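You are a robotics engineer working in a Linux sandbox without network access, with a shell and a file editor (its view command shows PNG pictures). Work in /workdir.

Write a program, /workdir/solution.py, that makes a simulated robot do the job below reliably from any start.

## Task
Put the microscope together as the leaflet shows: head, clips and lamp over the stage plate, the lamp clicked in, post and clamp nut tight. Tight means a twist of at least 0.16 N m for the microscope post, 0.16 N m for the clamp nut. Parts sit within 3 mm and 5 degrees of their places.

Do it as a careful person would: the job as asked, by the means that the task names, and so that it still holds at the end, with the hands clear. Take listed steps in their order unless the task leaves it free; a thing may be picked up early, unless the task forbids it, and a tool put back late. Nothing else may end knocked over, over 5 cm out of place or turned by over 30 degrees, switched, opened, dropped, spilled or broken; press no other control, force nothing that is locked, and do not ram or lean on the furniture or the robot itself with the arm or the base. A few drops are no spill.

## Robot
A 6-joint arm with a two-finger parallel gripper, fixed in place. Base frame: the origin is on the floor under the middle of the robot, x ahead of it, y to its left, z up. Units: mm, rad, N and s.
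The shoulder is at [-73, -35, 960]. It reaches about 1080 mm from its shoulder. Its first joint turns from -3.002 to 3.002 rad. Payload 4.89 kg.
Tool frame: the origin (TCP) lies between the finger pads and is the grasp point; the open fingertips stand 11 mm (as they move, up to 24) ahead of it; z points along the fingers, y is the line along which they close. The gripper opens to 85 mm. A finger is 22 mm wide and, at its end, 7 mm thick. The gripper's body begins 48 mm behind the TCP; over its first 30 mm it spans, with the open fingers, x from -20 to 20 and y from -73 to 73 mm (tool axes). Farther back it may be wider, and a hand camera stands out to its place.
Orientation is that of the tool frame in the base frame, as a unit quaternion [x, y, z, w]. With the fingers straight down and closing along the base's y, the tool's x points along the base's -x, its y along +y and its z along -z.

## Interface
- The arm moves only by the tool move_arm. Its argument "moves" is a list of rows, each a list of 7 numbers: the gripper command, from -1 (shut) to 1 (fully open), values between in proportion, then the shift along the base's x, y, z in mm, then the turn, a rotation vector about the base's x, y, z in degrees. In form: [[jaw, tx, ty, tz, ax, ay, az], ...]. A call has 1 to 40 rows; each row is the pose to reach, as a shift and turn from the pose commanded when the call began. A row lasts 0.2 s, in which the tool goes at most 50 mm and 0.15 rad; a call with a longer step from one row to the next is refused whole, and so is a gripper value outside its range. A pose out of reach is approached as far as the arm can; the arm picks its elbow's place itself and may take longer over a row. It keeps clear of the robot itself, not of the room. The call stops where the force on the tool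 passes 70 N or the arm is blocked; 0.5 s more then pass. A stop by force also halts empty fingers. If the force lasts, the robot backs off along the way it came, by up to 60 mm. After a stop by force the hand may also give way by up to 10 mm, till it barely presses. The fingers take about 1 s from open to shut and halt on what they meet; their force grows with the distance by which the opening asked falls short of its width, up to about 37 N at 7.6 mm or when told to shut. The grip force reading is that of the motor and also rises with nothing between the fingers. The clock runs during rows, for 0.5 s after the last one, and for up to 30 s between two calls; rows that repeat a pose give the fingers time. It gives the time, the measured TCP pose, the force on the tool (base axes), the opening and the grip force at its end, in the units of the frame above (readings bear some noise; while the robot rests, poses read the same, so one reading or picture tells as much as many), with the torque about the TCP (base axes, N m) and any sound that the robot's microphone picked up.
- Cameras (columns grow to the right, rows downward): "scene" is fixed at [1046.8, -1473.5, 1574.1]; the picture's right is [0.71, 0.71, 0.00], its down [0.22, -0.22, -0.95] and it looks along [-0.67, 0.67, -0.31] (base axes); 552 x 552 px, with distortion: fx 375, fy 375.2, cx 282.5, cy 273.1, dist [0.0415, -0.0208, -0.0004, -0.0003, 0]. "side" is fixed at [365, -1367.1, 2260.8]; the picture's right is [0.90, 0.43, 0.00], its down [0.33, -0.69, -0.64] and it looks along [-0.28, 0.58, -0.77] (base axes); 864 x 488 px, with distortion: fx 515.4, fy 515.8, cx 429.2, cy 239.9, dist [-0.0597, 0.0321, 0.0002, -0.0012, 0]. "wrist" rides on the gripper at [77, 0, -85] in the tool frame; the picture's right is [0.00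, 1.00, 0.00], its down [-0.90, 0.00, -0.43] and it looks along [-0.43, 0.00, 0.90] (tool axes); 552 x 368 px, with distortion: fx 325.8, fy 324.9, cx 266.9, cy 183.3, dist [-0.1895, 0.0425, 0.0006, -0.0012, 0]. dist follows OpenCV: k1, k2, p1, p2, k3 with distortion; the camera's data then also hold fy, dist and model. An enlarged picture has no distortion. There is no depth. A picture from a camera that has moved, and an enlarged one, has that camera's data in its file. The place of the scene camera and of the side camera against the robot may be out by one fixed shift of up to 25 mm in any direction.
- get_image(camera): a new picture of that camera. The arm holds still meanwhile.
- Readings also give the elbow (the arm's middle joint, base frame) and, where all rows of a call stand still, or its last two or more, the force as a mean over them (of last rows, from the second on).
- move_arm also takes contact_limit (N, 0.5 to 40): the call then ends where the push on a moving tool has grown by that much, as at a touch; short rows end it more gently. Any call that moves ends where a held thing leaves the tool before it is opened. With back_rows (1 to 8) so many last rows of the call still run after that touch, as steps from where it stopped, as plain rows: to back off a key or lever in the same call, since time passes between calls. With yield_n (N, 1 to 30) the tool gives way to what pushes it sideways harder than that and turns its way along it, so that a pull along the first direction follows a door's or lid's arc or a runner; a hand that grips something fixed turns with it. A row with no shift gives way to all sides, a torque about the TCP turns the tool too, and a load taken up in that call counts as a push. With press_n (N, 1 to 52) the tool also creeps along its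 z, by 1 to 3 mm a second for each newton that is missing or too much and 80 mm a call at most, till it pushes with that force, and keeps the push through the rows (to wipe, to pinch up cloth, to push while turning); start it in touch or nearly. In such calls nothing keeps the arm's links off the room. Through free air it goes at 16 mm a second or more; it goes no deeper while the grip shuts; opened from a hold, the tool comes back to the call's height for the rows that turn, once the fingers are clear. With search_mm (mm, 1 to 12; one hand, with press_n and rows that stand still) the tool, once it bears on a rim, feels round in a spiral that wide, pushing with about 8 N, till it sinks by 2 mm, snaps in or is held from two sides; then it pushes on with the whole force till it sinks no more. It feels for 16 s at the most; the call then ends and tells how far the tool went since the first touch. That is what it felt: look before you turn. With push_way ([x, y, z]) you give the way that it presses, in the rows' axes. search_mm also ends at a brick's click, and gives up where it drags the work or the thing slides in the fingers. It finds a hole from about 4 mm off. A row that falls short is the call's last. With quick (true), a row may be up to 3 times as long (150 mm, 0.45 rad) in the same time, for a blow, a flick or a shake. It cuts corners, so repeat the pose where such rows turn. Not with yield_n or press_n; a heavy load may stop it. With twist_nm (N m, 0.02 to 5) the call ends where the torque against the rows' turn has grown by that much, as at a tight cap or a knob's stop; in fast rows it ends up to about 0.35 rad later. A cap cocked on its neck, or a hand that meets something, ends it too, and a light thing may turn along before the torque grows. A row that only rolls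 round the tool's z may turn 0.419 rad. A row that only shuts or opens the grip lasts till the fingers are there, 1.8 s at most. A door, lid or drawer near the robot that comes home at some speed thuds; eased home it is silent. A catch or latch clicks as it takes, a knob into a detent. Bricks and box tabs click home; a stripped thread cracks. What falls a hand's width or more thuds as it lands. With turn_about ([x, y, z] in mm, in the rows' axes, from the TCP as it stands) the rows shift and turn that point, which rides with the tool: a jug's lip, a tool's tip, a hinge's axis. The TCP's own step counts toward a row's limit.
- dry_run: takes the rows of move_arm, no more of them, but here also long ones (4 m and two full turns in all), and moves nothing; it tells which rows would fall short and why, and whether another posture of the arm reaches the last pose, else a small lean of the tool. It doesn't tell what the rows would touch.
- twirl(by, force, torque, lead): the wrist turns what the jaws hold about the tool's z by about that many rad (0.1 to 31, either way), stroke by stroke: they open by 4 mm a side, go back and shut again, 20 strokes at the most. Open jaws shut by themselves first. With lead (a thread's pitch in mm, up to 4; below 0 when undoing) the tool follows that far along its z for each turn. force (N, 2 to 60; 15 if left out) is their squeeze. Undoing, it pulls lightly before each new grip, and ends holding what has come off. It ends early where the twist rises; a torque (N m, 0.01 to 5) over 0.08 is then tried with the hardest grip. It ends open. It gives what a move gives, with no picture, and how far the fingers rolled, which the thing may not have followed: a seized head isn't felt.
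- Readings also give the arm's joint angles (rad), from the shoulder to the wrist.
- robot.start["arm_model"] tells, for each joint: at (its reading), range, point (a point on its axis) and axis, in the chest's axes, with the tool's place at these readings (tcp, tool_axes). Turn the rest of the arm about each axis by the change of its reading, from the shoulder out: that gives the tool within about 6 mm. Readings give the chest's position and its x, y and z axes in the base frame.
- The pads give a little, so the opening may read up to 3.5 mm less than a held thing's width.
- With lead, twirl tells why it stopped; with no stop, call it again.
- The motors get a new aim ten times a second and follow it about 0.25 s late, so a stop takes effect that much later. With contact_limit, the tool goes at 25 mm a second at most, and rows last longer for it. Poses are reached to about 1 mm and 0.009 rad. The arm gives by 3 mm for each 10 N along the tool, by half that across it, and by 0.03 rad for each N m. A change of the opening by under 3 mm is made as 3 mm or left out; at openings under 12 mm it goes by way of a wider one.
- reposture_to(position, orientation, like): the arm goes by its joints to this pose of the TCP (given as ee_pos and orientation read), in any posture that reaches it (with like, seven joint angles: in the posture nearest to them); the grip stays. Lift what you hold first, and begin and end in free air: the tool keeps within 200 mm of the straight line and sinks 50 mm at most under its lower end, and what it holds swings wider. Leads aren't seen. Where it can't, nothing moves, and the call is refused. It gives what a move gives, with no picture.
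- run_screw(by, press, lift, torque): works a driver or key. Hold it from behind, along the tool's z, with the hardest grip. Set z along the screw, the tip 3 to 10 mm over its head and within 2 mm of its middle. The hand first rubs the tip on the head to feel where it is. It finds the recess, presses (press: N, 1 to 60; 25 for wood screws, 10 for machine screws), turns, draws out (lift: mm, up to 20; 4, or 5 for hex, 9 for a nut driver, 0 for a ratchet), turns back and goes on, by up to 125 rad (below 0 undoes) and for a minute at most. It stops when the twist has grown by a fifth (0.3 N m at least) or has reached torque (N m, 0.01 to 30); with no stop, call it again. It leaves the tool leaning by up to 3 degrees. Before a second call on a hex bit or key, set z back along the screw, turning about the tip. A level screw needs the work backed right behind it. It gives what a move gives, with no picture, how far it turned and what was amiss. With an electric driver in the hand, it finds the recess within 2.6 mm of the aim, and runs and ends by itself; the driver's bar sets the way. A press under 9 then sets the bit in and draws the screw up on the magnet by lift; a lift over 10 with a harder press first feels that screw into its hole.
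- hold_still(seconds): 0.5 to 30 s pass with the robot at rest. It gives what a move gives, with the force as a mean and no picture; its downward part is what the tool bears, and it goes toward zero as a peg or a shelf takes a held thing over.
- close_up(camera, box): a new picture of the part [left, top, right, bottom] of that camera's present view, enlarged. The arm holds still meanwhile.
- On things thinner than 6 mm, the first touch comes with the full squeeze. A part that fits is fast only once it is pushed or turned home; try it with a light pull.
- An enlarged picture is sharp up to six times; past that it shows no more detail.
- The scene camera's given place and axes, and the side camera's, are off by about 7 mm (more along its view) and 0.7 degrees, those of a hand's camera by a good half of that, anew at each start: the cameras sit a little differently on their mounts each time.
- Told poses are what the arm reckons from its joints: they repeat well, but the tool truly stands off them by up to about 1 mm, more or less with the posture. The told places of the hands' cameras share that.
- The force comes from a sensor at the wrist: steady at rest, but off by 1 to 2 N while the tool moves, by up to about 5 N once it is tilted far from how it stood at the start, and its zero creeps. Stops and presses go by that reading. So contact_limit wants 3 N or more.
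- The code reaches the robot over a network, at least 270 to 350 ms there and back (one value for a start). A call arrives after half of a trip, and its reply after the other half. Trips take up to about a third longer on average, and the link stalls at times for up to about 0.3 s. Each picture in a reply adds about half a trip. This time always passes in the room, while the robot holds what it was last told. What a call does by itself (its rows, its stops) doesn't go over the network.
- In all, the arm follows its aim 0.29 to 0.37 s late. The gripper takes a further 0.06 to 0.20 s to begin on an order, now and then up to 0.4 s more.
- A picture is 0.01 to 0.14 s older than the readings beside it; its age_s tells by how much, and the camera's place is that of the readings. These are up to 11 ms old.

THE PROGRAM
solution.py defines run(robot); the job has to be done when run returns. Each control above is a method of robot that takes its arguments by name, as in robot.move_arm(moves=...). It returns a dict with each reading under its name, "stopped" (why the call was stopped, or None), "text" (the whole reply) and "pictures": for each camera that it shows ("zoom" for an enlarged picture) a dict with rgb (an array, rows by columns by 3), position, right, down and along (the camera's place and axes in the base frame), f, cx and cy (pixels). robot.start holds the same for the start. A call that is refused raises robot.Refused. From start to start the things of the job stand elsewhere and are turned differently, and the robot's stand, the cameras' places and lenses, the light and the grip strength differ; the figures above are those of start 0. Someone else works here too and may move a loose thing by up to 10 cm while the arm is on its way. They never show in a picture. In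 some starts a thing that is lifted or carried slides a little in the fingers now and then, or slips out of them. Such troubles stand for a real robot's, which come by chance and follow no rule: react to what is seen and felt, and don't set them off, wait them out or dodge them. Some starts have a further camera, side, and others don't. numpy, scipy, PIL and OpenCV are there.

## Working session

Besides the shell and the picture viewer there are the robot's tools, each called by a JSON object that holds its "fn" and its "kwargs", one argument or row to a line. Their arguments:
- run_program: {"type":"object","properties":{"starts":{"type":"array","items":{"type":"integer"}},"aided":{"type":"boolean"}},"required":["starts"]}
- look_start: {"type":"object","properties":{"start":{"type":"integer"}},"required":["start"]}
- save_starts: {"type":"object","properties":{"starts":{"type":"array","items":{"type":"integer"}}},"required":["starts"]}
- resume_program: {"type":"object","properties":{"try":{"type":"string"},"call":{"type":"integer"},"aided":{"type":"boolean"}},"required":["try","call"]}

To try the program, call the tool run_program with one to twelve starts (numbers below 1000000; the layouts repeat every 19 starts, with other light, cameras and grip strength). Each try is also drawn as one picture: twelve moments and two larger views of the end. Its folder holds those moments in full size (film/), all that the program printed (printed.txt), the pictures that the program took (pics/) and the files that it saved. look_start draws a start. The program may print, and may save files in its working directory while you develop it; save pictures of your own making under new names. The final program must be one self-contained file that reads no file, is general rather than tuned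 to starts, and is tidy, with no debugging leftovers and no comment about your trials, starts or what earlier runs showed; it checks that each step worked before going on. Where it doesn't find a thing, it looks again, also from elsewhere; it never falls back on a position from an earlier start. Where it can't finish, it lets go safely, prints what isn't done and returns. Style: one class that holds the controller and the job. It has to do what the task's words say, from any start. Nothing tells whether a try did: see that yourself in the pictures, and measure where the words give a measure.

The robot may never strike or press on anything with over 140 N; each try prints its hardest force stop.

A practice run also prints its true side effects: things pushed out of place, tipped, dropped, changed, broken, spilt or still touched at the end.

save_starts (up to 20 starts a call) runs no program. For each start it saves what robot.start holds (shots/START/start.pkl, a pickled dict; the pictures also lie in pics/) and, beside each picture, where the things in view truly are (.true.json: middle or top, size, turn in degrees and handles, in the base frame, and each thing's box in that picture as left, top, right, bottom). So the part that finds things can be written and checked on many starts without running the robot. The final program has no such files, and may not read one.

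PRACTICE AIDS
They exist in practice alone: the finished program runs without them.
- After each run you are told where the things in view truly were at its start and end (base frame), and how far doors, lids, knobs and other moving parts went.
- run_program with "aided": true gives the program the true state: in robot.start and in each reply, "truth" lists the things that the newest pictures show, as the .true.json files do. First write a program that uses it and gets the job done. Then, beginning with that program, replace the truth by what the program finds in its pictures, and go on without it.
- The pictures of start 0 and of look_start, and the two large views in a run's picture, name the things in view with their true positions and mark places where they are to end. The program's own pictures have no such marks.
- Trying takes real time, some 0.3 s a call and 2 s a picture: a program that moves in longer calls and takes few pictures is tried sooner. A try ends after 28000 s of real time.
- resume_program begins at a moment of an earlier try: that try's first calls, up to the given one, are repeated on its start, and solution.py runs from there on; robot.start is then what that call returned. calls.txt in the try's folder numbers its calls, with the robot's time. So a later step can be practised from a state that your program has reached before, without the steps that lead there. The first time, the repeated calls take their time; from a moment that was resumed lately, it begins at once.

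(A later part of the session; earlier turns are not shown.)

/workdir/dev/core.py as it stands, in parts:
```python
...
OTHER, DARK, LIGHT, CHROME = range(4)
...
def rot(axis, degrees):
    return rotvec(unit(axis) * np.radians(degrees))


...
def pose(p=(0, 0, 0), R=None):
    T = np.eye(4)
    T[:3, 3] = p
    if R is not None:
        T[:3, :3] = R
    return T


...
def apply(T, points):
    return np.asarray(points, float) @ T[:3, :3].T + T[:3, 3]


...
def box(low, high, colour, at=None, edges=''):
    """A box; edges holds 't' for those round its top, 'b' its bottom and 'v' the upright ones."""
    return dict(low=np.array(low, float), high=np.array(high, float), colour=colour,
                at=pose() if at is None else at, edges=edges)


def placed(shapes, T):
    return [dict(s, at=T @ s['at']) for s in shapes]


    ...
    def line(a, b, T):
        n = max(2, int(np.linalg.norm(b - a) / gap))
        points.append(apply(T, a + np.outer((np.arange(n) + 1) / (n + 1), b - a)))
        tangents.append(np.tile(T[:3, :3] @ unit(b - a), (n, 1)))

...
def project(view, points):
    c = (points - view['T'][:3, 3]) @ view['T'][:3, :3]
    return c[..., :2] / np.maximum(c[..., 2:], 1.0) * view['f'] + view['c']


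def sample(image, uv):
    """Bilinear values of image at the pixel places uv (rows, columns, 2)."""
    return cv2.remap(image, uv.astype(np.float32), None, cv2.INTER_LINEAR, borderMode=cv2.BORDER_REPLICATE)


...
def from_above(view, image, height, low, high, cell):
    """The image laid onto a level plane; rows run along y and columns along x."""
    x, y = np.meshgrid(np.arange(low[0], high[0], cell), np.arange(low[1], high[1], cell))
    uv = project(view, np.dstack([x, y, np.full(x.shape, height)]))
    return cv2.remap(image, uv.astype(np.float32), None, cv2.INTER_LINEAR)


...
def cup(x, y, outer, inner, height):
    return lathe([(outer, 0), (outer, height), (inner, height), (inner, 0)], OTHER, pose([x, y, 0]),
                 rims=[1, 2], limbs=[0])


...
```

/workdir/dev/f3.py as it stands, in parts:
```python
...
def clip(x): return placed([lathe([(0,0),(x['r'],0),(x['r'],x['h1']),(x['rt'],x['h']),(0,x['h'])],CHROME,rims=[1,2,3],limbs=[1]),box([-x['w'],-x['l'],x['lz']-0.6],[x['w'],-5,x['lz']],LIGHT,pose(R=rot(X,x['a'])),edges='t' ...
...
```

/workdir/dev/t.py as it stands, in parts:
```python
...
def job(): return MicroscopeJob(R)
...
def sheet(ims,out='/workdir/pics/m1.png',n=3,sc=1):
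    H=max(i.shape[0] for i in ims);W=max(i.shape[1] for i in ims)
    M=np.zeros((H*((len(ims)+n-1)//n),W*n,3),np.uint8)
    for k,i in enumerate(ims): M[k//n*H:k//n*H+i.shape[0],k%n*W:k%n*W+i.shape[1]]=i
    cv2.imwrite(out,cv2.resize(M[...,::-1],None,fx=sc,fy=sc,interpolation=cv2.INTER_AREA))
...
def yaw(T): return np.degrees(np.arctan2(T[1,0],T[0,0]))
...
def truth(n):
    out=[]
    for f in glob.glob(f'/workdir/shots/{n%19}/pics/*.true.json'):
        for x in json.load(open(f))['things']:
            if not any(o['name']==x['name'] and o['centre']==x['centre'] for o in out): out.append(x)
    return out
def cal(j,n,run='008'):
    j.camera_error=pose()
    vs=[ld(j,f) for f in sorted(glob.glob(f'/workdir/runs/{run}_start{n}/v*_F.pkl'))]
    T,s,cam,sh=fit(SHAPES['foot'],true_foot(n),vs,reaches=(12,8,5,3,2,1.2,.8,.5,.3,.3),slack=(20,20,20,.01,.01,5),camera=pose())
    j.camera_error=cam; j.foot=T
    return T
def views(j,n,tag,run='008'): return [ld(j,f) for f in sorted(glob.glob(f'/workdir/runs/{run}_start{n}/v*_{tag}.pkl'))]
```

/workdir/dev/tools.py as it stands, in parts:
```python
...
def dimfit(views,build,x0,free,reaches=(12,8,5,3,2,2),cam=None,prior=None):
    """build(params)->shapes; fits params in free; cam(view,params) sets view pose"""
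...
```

View /workdir/pics/m1.png

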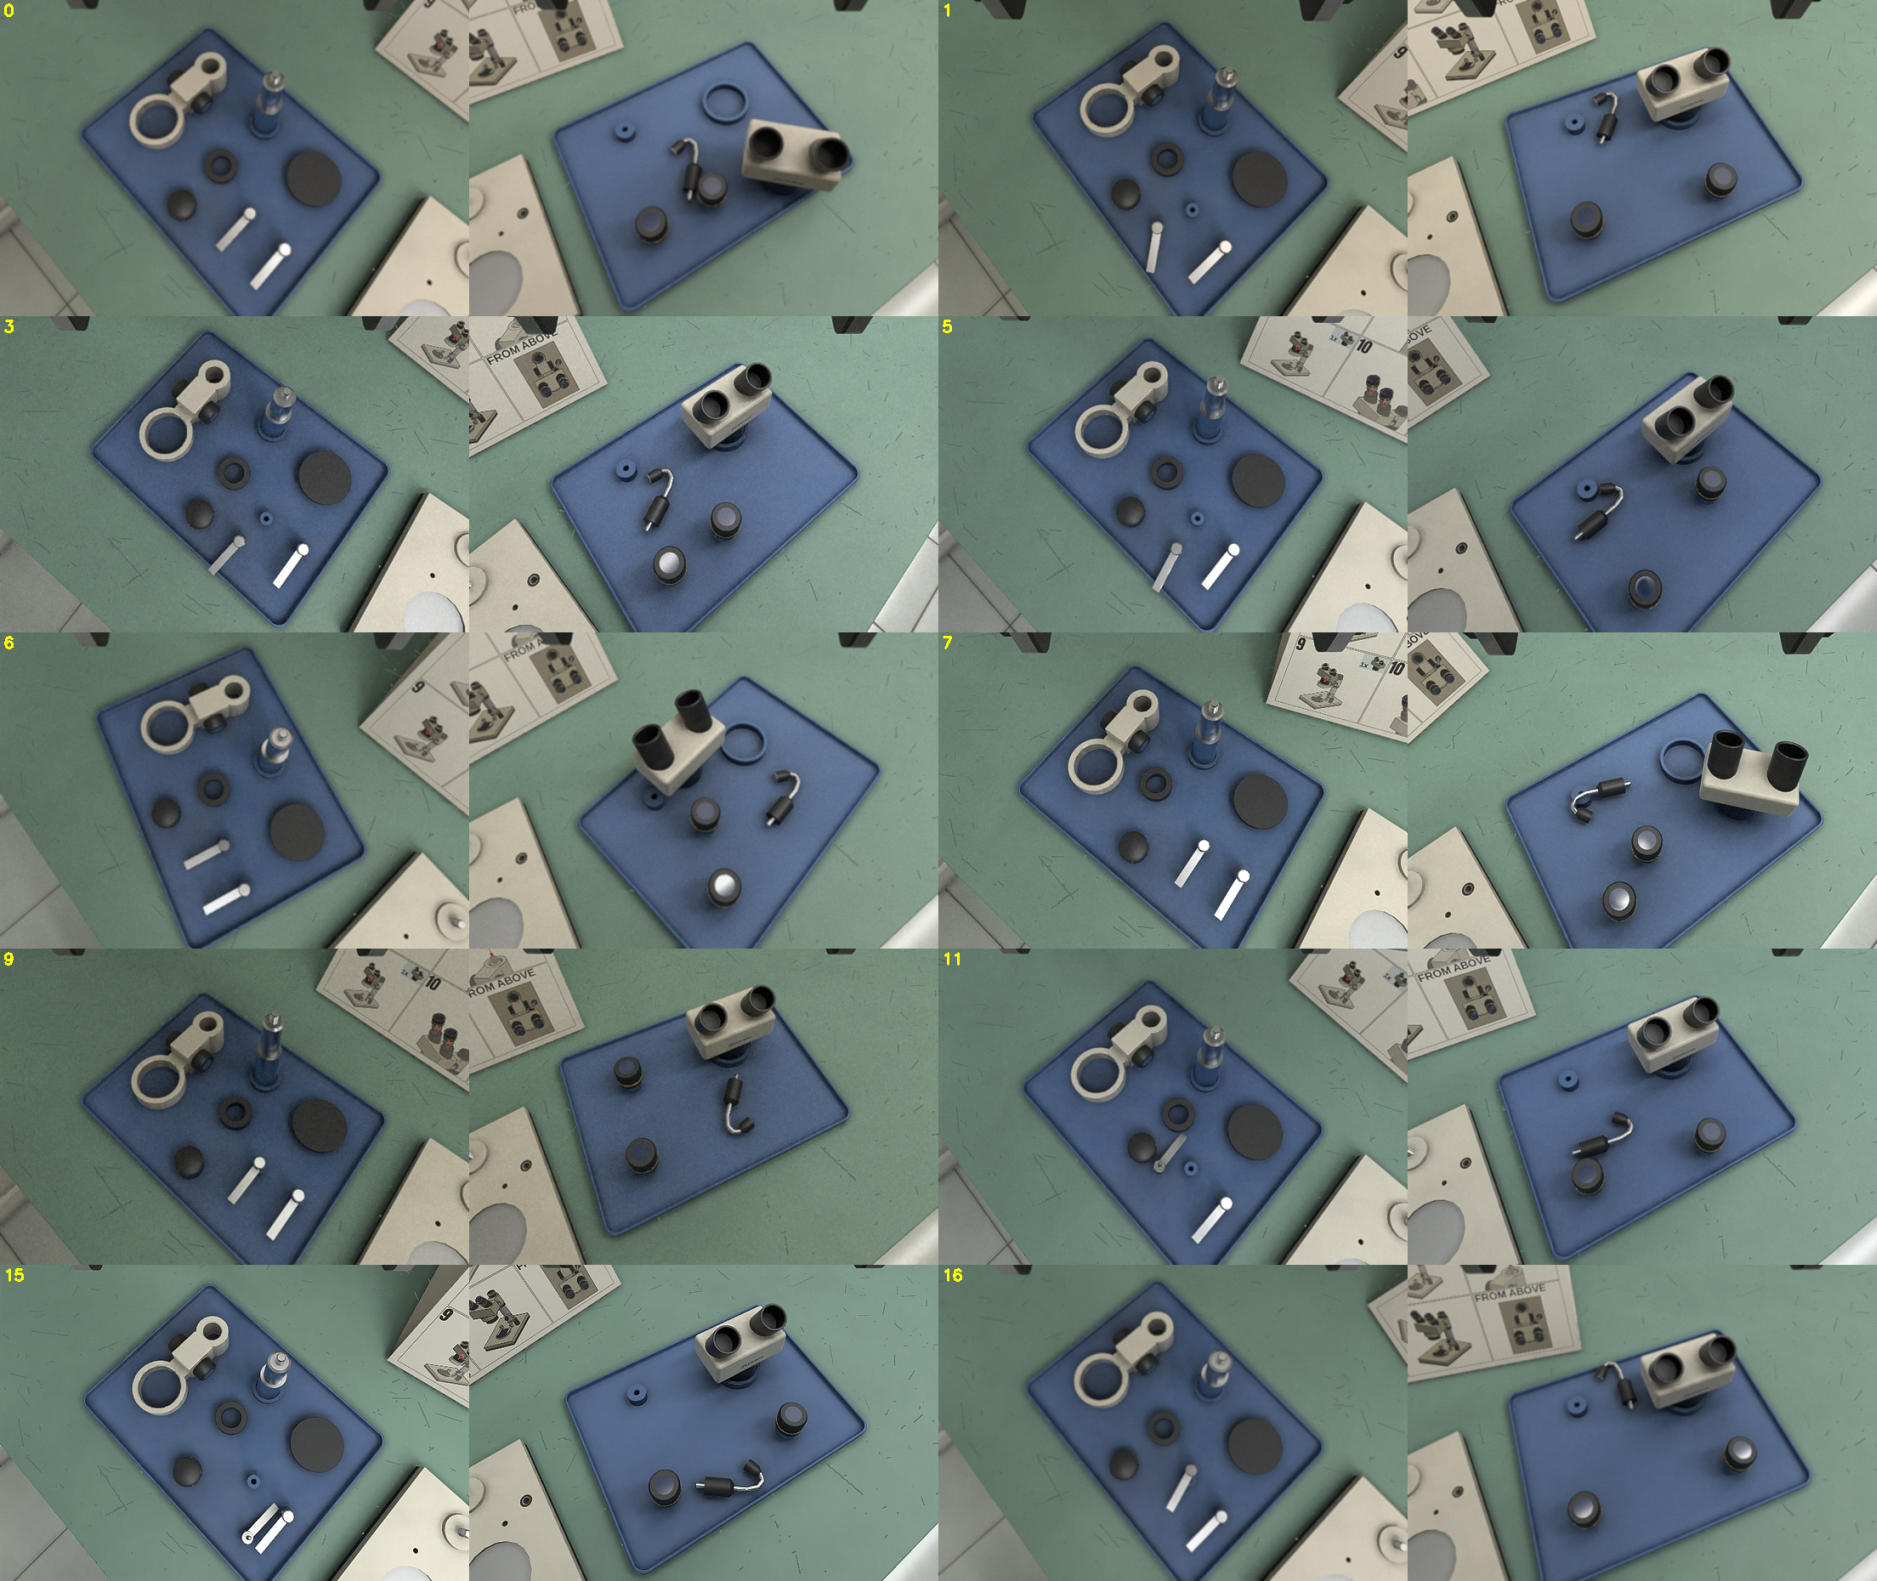

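```bash
cd /workdir/dev; cat > a5.py <<'E'
from t import *
j=job()
for n in range(19):
    print(n,[(x['name'][:6],x['centre'],x['yaw'],x['tilt'],x['foot_top_z']) for x in truth(n) if 'lamp' in x['name'] or 'tray' in x['name'] or ('clip' in x['name'] and x['tilt'])])
E
python3 a5.py; cat tools.py | head -50
```

```text
0 [('spot l', [421.0, 542.0, 752.0], -84.0, 90, [729.0, 775.0]), ('clamp ', [47.0, 802.0, 753.0], -47.0, 0, [744.0, 762.0])]
1 [('stage ', [53.0, 727.0, 749.0], -11.0, 18, [731.0, 768.0]), ('spot l', [446.0, 542.0, 752.0], -92.0, 90, [729.0, 775.0]), ('clamp ', [22.0, 776.0, 753.0], -49.0, 0, [744.0, 762.0])]
2 [('spot l', [501.0, 462.0, 783.0], -44.0, 0, [747.0, 819.0]), ('clamp ', [126.0, 656.0, 753.0], -45.0, 0, [744.0, 762.0]), ('blue p', [517.0, 374.0, 748.0], -44.0, 0, [740.0, 757.0])]
3 [('stage ', [152.0, 630.0, 752.0], -53.0, 10, [737.0, 768.0]), ('spot l', [486.0, 437.0, 752.0], -114.0, 90, [729.0, 775.0]), ('clamp ', [128.0, 673.0, 753.0], -48.0, 0, [744.0, 762.0]), ('blue p', [509.0, 381.0, 748.0], -52.0, 0, [740.0, 757.0])]
4 [('spot l', [449.0, 460.0, 752.0], -12.0, 90, [729.0, 775.0]), ('clamp ', [132.0, 750.0, 753.0], -34.0, 0, [744.0, 762.0]), ('blue p', [477.0, 406.0, 748.0], -50.0, 0, [740.0, 757.0]), ('blue p', [168.0, 812.0, 748.0], -34.0, 0, [740.0, 757.0])]
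5 [('stage ', [127.0, 721.0, 752.0], -36.0, 10, [737.0, 768.0]), ('spot l', [430.0, 528.0, 752.0], -130.0, 90, [729.0, 775.0]), ('clamp ', [92.0, 776.0, 753.0], -47.0, 0, [744.0, 762.0]), ('blue p', [461.0, 455.0, 748.0], -39.0, 0, [740.0, 757.0])]
6 [('spot l', [484.0, -6.0, 752.0], -165.0, 90, [729.0, 775.0]), ('clamp ', [454.0, 556.0, 753.0], -104.0, 0, [744.0, 762.0]), ('blue p', [525.0, 543.0, 748.0], -104.0, 0, [740.0, 757.0])]
7 [('spot l', [502.0, 501.0, 753.0], -9.0, 79, [727.0, 780.0]), ('clamp ', [126.0, 727.0, 753.0], -45.0, 0, [744.0, 762.0]), ('blue p', [173.0, 781.0, 748.0], -45.0, 0, [740.0, 757.0])]
8 [('spot l', [450.0, 445.0, 752.0], 149.0, 90, [729.0, 775.0]), ('clamp ', [92.0, 690.0, 753.0], -43.0, 0, [744.0, 762.0]), ('blue p', [138.0, 746.0, 748.0], -43.0, 0, [740.0, 757.0])]
9 [('spot l', [483.0, 523.0, 752.0], 89.0, 90, [729.0, 775.0]), ('clamp ', [91.0, 833.0, 753.0], -45.0, 0, [744.0, 762.0]), ('blue p', [496.0, 572.0, 748.0], -52.0, 0, [740.0, 757.0])]
10 [('spot l', [512.0, 543.0, 752.0], 71.0, 90, [729.0, 775.0]), ('clamp ', [91.0, 762.0, 753.0], -45.0, 0, [744.0, 762.0]), ('blue p', [477.0, 477.0, 748.0], -45.0, 0, [740.0, 757.0])]
11 [('stage ', [69.0, 769.0, 752.0], -39.0, 168, [736.0, 769.0]), ('spot l', [363.0, 525.0, 752.0], -147.0, 90, [729.0, 775.0]), ('clamp ', [39.0, 773.0, 753.0], -69.0, 0, [744.0, 762.0]), ('blue p', [67.0, 817.0, 748.0], -45.0, 0, [740.0, 757.0]), ('blue p', [411.0, 495.0, 748.0], -48.0, 0, [740.0, 757.0])]
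12 [('spot l', [515.0, 416.0, 752.0], 54.0, 90, [729.0, 775.0]), ('clamp ', [20.0, 692.0, 753.0], -45.0, 0, [744.0, 762.0]), ('blue p', [67.0, 746.0, 748.0], -45.0, 0, [740.0, 757.0]), ('blue p', [408.0, 387.0, 748.0], -31.0, 0, [740.0, 757.0])]
13 [('spot l', [440.0, 445.0, 752.0], -149.0, 90, [729.0, 775.0]), ('clamp ', [69.0, 665.0, 753.0], -43.0, 0, [744.0, 762.0]), ('blue p', [114.0, 721.0, 748.0], -43.0, 0, [740.0, 757.0])]
14 [('spot l', [486.0, 374.0, 752.0], 155.0, 90, [729.0, 775.0]), ('clamp ', [91.0, 762.0, 753.0], -45.0, 0, [744.0, 762.0]), ('blue p', [471.0, 465.0, 748.0], -47.0, 0, [740.0, 757.0])]
15 [('stage ', [96.0, 640.0, 752.0], -49.0, 168, [736.0, 769.0]), ('spot l', [355.0, 386.0, 752.0], -175.0, 90, [729.0, 775.0]), ('clamp ', [20.0, 692.0, 753.0], -45.0, 0, [744.0, 762.0]), ('blue p', [425.0, 416.0, 748.0], -50.0, 0, [740.0, 757.0]), ('blue p', [67.0, 746.0, 748.0], -45.0, 0, [740.0, 757.0])]
16 [('spot l', [647.0, 107.0, 753.0], -106.0, 88, [728.0, 777.0]), ('clamp ', [503.0, 575.0, 753.0], -90.0, 0, [744.0, 762.0]), ('blue p', [575.0, 102.0, 748.0], -100.0, 0, [740.0, 757.0]), ('blue p', [575.0, 580.0, 748.0], -90.0, 0, [740.0, 757.0])]
17 [('spot l', [466.0, 431.0, 752.0], 79.0, 90, [729.0, 775.0]), ('clamp ', [60.0, 812.0, 753.0], -48.0, 0, [744.0, 762.0])]
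18 [('spot l', [440.0, 471.0, 752.0], 109.0, 90, [729.0, 775.0]), ('clamp ', [75.0, 737.0, 753.0], 131.0, 0, [744.0, 762.0]), ('blue p', [417.0, 428.0, 748.0], -50.0, 0, [740.0, 757.0])]
import sys; sys.path.insert(0,'/workdir/dev')
from geo import *
import pickle, glob
from scipy.optimize import least_squares
def load(f):
    d=pickle.load(open(f,'rb')); p=d['pic']
    A=Rotation.from_matrix(np.array([p['right'],p['down'],p['along']]).T).as_matrix()
    return dict(name=f.split('/')[-1][:-4],rgb=p['rgb'],image=cv2.GaussianBlur(p['rgb'].astype(np.float32),(0,0),0.8),told=pose(p['position'],A),T=pose(p['position'],A),f=p['f'],c=np.array([p['cx'],p['cy']]),tool=pose(d['p'],d['R']),w=d['w'],q=d['q'],truth=d.get('truth'))
def draw(view,shapes,others=[],sc=1,gap=1.0):
    im=cv2.resize(view['rgb'],None,fx=sc,fy=sc,interpolation=cv2.INTER_CUBIC)
    P,uv,n=seen_edges(view,shapes,others,gap)
    for u in uv: cv2.circle(im,tuple(np.round(((u+.5)*sc-.5)*16).astype(int)),10,(255,0,0),-1,cv2.LINE_AA,4)
    return im[::-1,::-1]
def sheet(ims,out,n=3):
    H=max(i.shape[0] for i in ims);W=max(i.shape[1] for i in ims)
    M=np.zeros((H*((len(ims)+n-1)//n),W*n,3),np.uint8)
    for k,i in enumerate(ims): M[k//n*H:k//n*H+i.shape[0],k%n*W:k%n*W+i.shape[1]]=i
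    cv2.imwrite(out,M[...,::-1])
def dimfit(views,build,x0,free,reaches=(12,8,5,3,2,2),cam=None,prior=None):
    """build(params)->shapes; fits params in free; cam(view,params) sets view pose"""
    x=dict(x0)
    def at(x):
        if cam:
            for v in views: cam(v,x)
        return build(x)
    for reach in reaches:
        rows=[];res=[];wts=[]
        for v in views:
            sh=at(x); P,uv,n=seen_edges(v,sh,[],1.0)
            if len(P)==0: continue
            off,st=edge_offsets(v,uv,n,reach)
            J=[]
            from scipy.spatial import cKDTree
            for k in free:
                y=dict(x); h=0.02; y[k]+=h
                sh2=at(y); P2,t2=outline(sh2,v['T'][:3,3],1.0)
                P0,_=outline(at(x),v['T'][:3,3],1.0); at(y)
                if len(P0)==len(P2): i=cKDTree(P0).query(P)[1]
                else:
                    y[k]-=2*h; h=-h; sh2=at(y); P2,t2=outline(sh2,v['T'][:3,3],1.0); i=cKDTree(P2).query(P)[1]
                J.append(np.sum((project(v,P2[i])-uv)*n,axis=1)/h)
            at(x)
            rows.append(np.array(J).T);res.append(off);wts.append(np.clip((st-1.5)/6,0,1))
        J=np.vstack(rows);r=np.concatenate(res);w0=np.concatenate(wts)
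        d=np.zeros(len(free))
        for it in range(8):
            e=r-J@d; w=w0/(1+(e/(reach*0.3))**2)**2
            d=np.linalg.solve((J.T*w)@J+np.eye(len(free))*0.5,(J.T*w)@r)
        for k,dd in zip(free,d): x[k]+=dd
    at(x); e=r-J@d
```

```bash
cd /workdir/dev; cat > a6.py <<'E'
from t import *
j=job()
ims=[]
for n,tag,c,yw in ((15,'L',(67,746),-45),(15,'R',(425,416),-50),(11,'R',(411,495),-48),(7,'L',(173,781),-45)):
    F=cal(j,n); T=pose([*c,0],rot(Z,yw))
    for z in (752,):
      acc=[]
      for v in views(j,n,tag):
        x,y=np.meshgrid(np.arange(-150,150,1/3),-np.arange(-115,115,1/3))
        acc.append(sample(v['rgb'].astype(np.float32),project(v,apply(T,np.dstack([x,y,x*0+z])))))
      im=np.clip(np.mean(acc,0)*1.5,0,255).astype(np.uint8)
      for g in range(-140,141,20):
          cv2.line(im,(450+3*g,0),(450+3*g,10),(255,255,0)); cv2.line(im,(0,345+3*g),(10,345+3*g),(255,255,0))
      ims.append(im)
sheet(ims,n=2)
E
python3 a6.py
```

```text
(no output)
```

View /workdir/pics/m1.png

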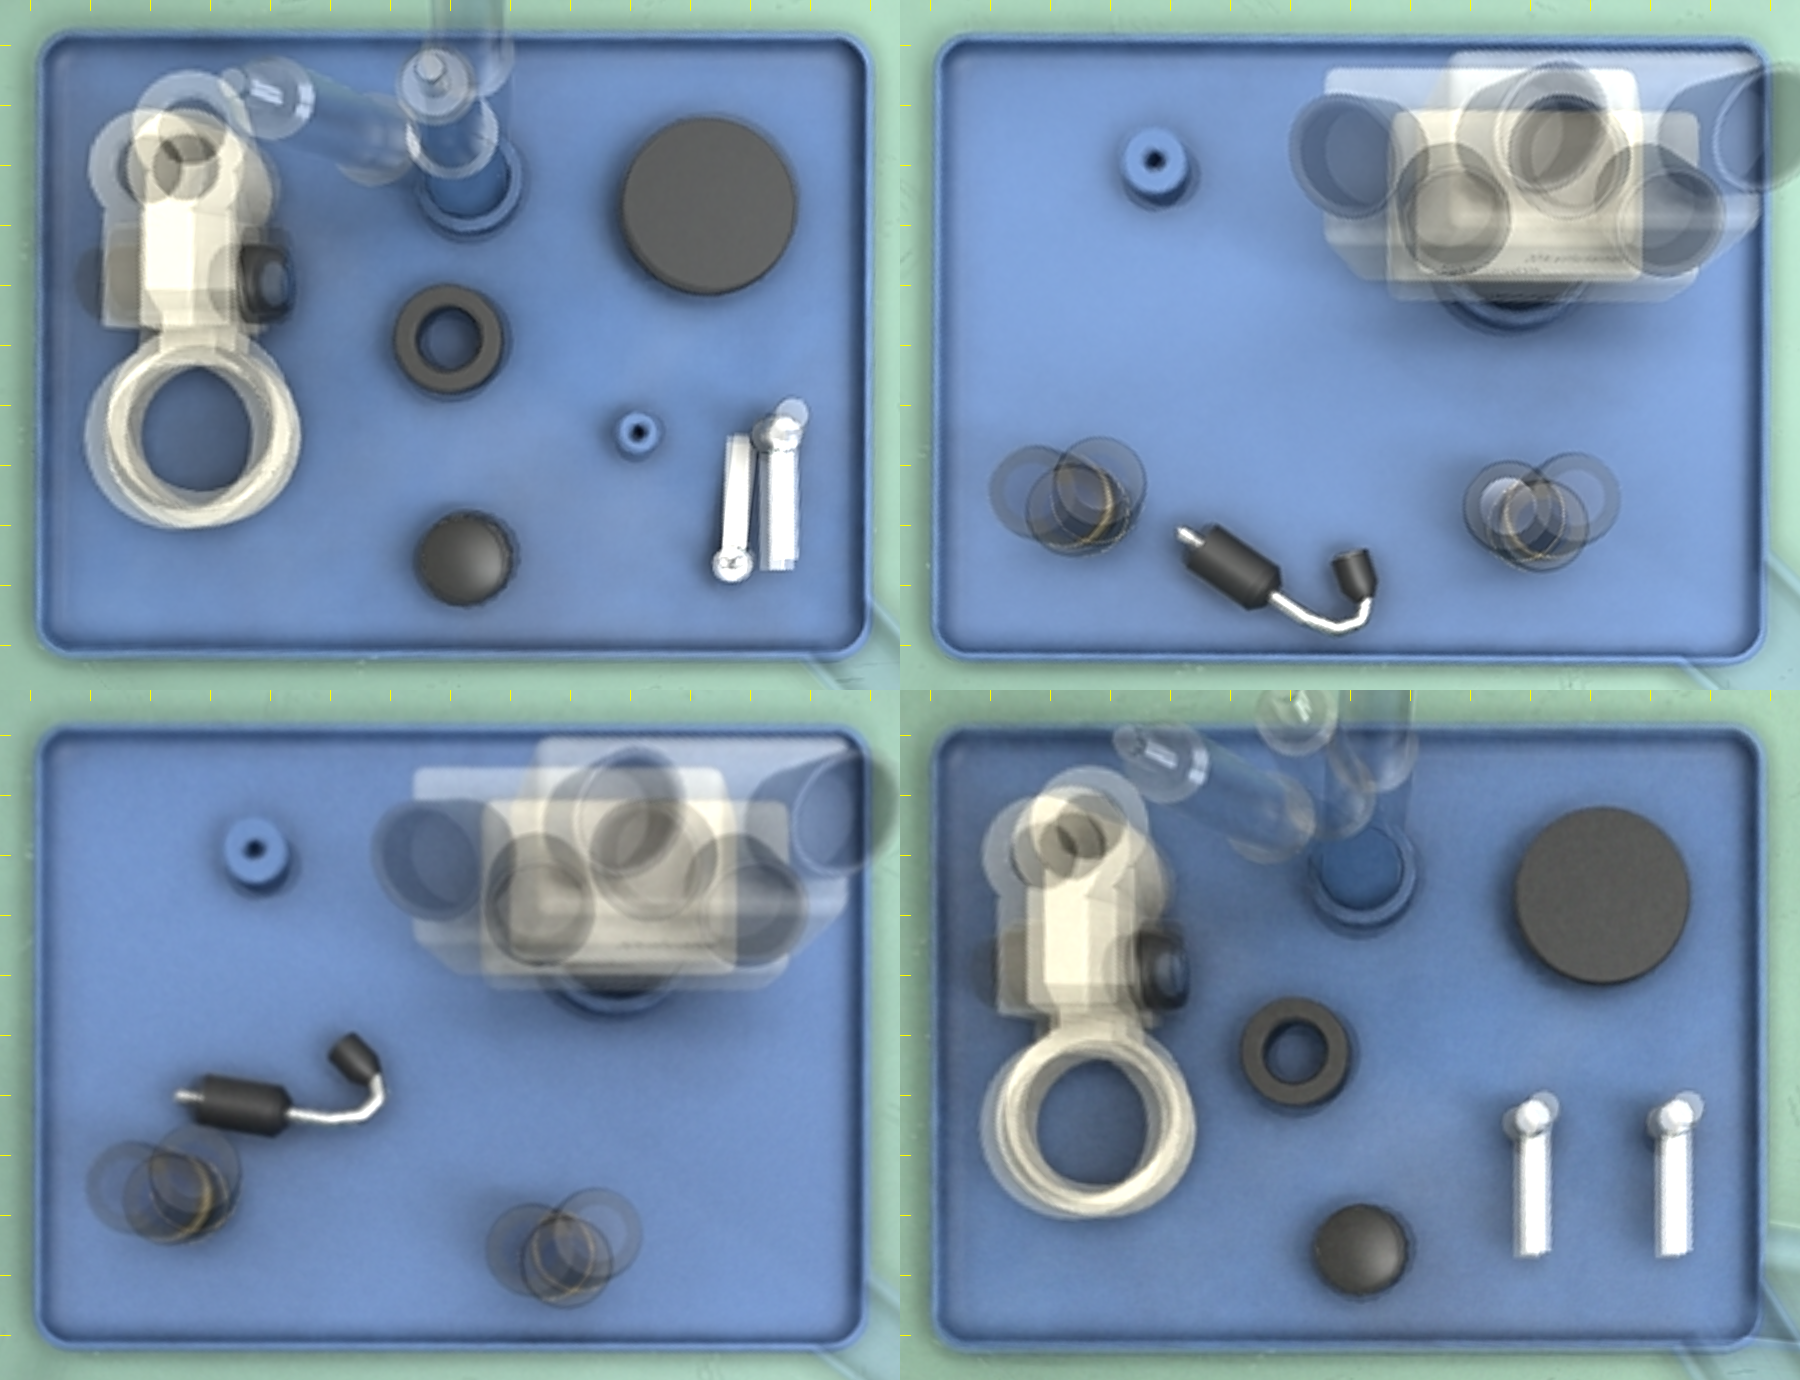

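```bash
cd /workdir/dev; cat > a7.py <<'E'
from t import *
from tools import dimfit
j=job()
def rim(x,y,t,h): return [box([-x,y-t,0],[x,y,h],OTHER,edges='t'),box([-x,-y,0],[x,t-y,h],OTHER,edges='t'),box([-x,-y,0],[t-x,y,h],OTHER,edges='t'),box([x-t,-y,0],[x,y,h],OTHER,edges='t')]
for n,tag,c,yw in ((15,'L',(67,746),-45),(11,'L',(67,817),-45),(15,'R',(425,416),-50),(7,'R',None,None),(6,'R',None,None),(0,'R',None,None)):
    F=cal(j,n); vs=views(j,n,tag)
    if c is None:
        v=vs[2]; im=v['image']; blue=(im[...,2]>1.15*im[...,1]).astype(np.uint8)
        low=apply(F,[235,0,0])[:2]-220; plan=from_above(v,blue,750,low,low+440,1)
        ct=max(cv2.findContours(plan,cv2.RETR_EXTERNAL,cv2.CHAIN_APPROX_SIMPLE)[0],key=cv2.contourArea)
        ce,si,an=cv2.minAreaRect(ct); c=low+ce; yw=an+90*(si[0]<si[1]); yw=(yw-yaw(F)+90)%180-90+yaw(F)
    x0=dict(x=c[0],y=c[1],yaw=yw,X=138.5,Y=104,t=3,h=8,ax=62,ay=-29,ar=7,ah=13,bx=5,by=54,br=17,bi=14,bh=9) if tag=='L' else dict(x=c[0],y=c[1],yaw=yw,X=138.5,Y=104,t=3,h=8,ax=-66,ay=60,ar=11,ah=13,bx=55,by=35,br=27,bi=24,bh=9)
    def build(p): return placed(rim(p['X'],p['Y'],p['t'],p['h'])+[cup(p['ax'],p['ay'],p['ar'],2.1 if tag=='L' else 3.1,p['ah']),cup(p['bx'],p['by'],p['br'],p['bi'],p['bh'])],pose([p['x'],p['y'],744],rot(Z,p['yaw'])))
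    r=dimfit(vs,build,x0,list(x0),reaches=(5,4,3,2,2,1.5))
    r=r[0] if isinstance(r,tuple) else r
    print(n,tag,{k:round(float(v),1) for k,v in r.items()})
E
python3 a7.py
```

```text
rms px 0.204 inl 0.9 {'x': 68.1, 'y': 745.73, 'yaw': -45.14, 'X': 137.47, 'Y': 102.64, 't': -0.0, 'h': 6.46, 'ax': 61.92, 'ay': -30.01, 'ar': 6.49, 'ah': 12.27, 'bx': 5.01, 'by': 53.66, 'br': 16.43, 'bi': 12.85, 'bh': 8.77}
15 L {'x': 68.1, 'y': 745.7, 'yaw': -45.1, 'X': 137.5, 'Y': 102.6, 't': -0.0, 'h': 6.5, 'ax': 61.9, 'ay': -30.0, 'ar': 6.5, 'ah': 12.3, 'bx': 5.0, 'by': 53.7, 'br': 16.4, 'bi': 12.8, 'bh': 8.8}
rms px 0.161 inl 0.9 {'x': 67.48, 'y': 816.11, 'yaw': -45.0, 'X': 136.99, 'Y': 102.21, 't': -0.0, 'h': 7.86, 'ax': 61.61, 'ay': -29.8, 'ar': 6.52, 'ah': 13.01, 'bx': 4.93, 'by': 54.92, 'br': 17.9, 'bi': 14.26, 'bh': 11.05}
11 L {'x': 67.5, 'y': 816.1, 'yaw': -45.0, 'X': 137.0, 'Y': 102.2, 't': -0.0, 'h': 7.9, 'ax': 61.6, 'ay': -29.8, 'ar': 6.5, 'ah': 13.0, 'bx': 4.9, 'by': 54.9, 'br': 17.9, 'bi': 14.3, 'bh': 11.1}
rms px 0.182 inl 0.86 {'x': 424.68, 'y': 415.19, 'yaw': -50.32, 'X': 137.65, 'Y': 102.49, 't': -0.0, 'h': 6.32, 'ax': -65.36, 'ay': 60.08, 'ar': 10.44, 'ah': 12.12, 'bx': 55.0, 'by': 35.62, 'br': 27.7, 'bi': 23.42, 'bh': 9.46}
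15 R {'x': 424.7, 'y': 415.2, 'yaw': -50.3, 'X': 137.6, 'Y': 102.5, 't': -0.0, 'h': 6.3, 'ax': -65.4, 'ay': 60.1, 'ar': 10.4, 'ah': 12.1, 'bx': 55.0, 'by': 35.6, 'br': 27.7, 'bi': 23.4, 'bh': 9.5}
rms px 0.209 inl 0.88 {'x': 497.36, 'y': 435.95, 'yaw': -52.13, 'X': 137.29, 'Y': 102.19, 't': -0.0, 'h': 6.27, 'ax': -64.99, 'ay': 60.41, 'ar': 10.31, 'ah': 11.36, 'bx': 54.94, 'by': 35.1, 'br': 27.51, 'bi': 23.98, 'bh': 10.68}
7 R {'x': 497.4, 'y': 436.0, 'yaw': -52.1, 'X': 137.3, 'Y': 102.2, 't': -0.0, 'h': 6.3, 'ax': -65.0, 'ay': 60.4, 'ar': 10.3, 'ah': 11.4, 'bx': 54.9, 'by': 35.1, 'br': 27.5, 'bi': 24.0, 'bh': 10.7}
rms px 0.201 inl 0.83 {'x': 511.91, 'y': 30.45, 'yaw': -76.2, 'X': 137.39, 'Y': 102.4, 't': -0.0, 'h': 6.66, 'ax': -65.67, 'ay': 58.53, 'ar': 10.59, 'ah': 14.49, 'bx': 55.12, 'by': 34.95, 'br': 27.76, 'bi': 23.76, 'bh': 11.67}
6 R {'x': 511.9, 'y': 30.5, 'yaw': -76.2, 'X': 137.4, 'Y': 102.4, 't': -0.0, 'h': 6.7, 'ax': -65.7, 'ay': 58.5, 'ar': 10.6, 'ah': 14.5, 'bx': 55.1, 'by': 35.0, 'br': 27.8, 'bi': 23.8, 'bh': 11.7}
rms px 0.142 inl 0.91 {'x': 448.18, 'y': 529.41, 'yaw': -45.41, 'X': 136.82, 'Y': 102.08, 't': -0.0, 'h': 8.77, 'ax': -65.06, 'ay': 60.05, 'ar': 10.28, 'ah': 13.04, 'bx': 54.77, 'by': 35.19, 'br': 27.61, 'bi': 23.63, 'bh': 12.44}
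0 R {'x': 448.2, 'y': 529.4, 'yaw': -45.4, 'X': 136.8, 'Y': 102.1, 't': -0.0, 'h': 8.8, 'ax': -65.1, 'ay': 60.1, 'ar': 10.3, 'ah': 13.0, 'bx': 54.8, 'by': 35.2, 'br': 27.6, 'bi': 23.6, 'bh': 12.4}
```

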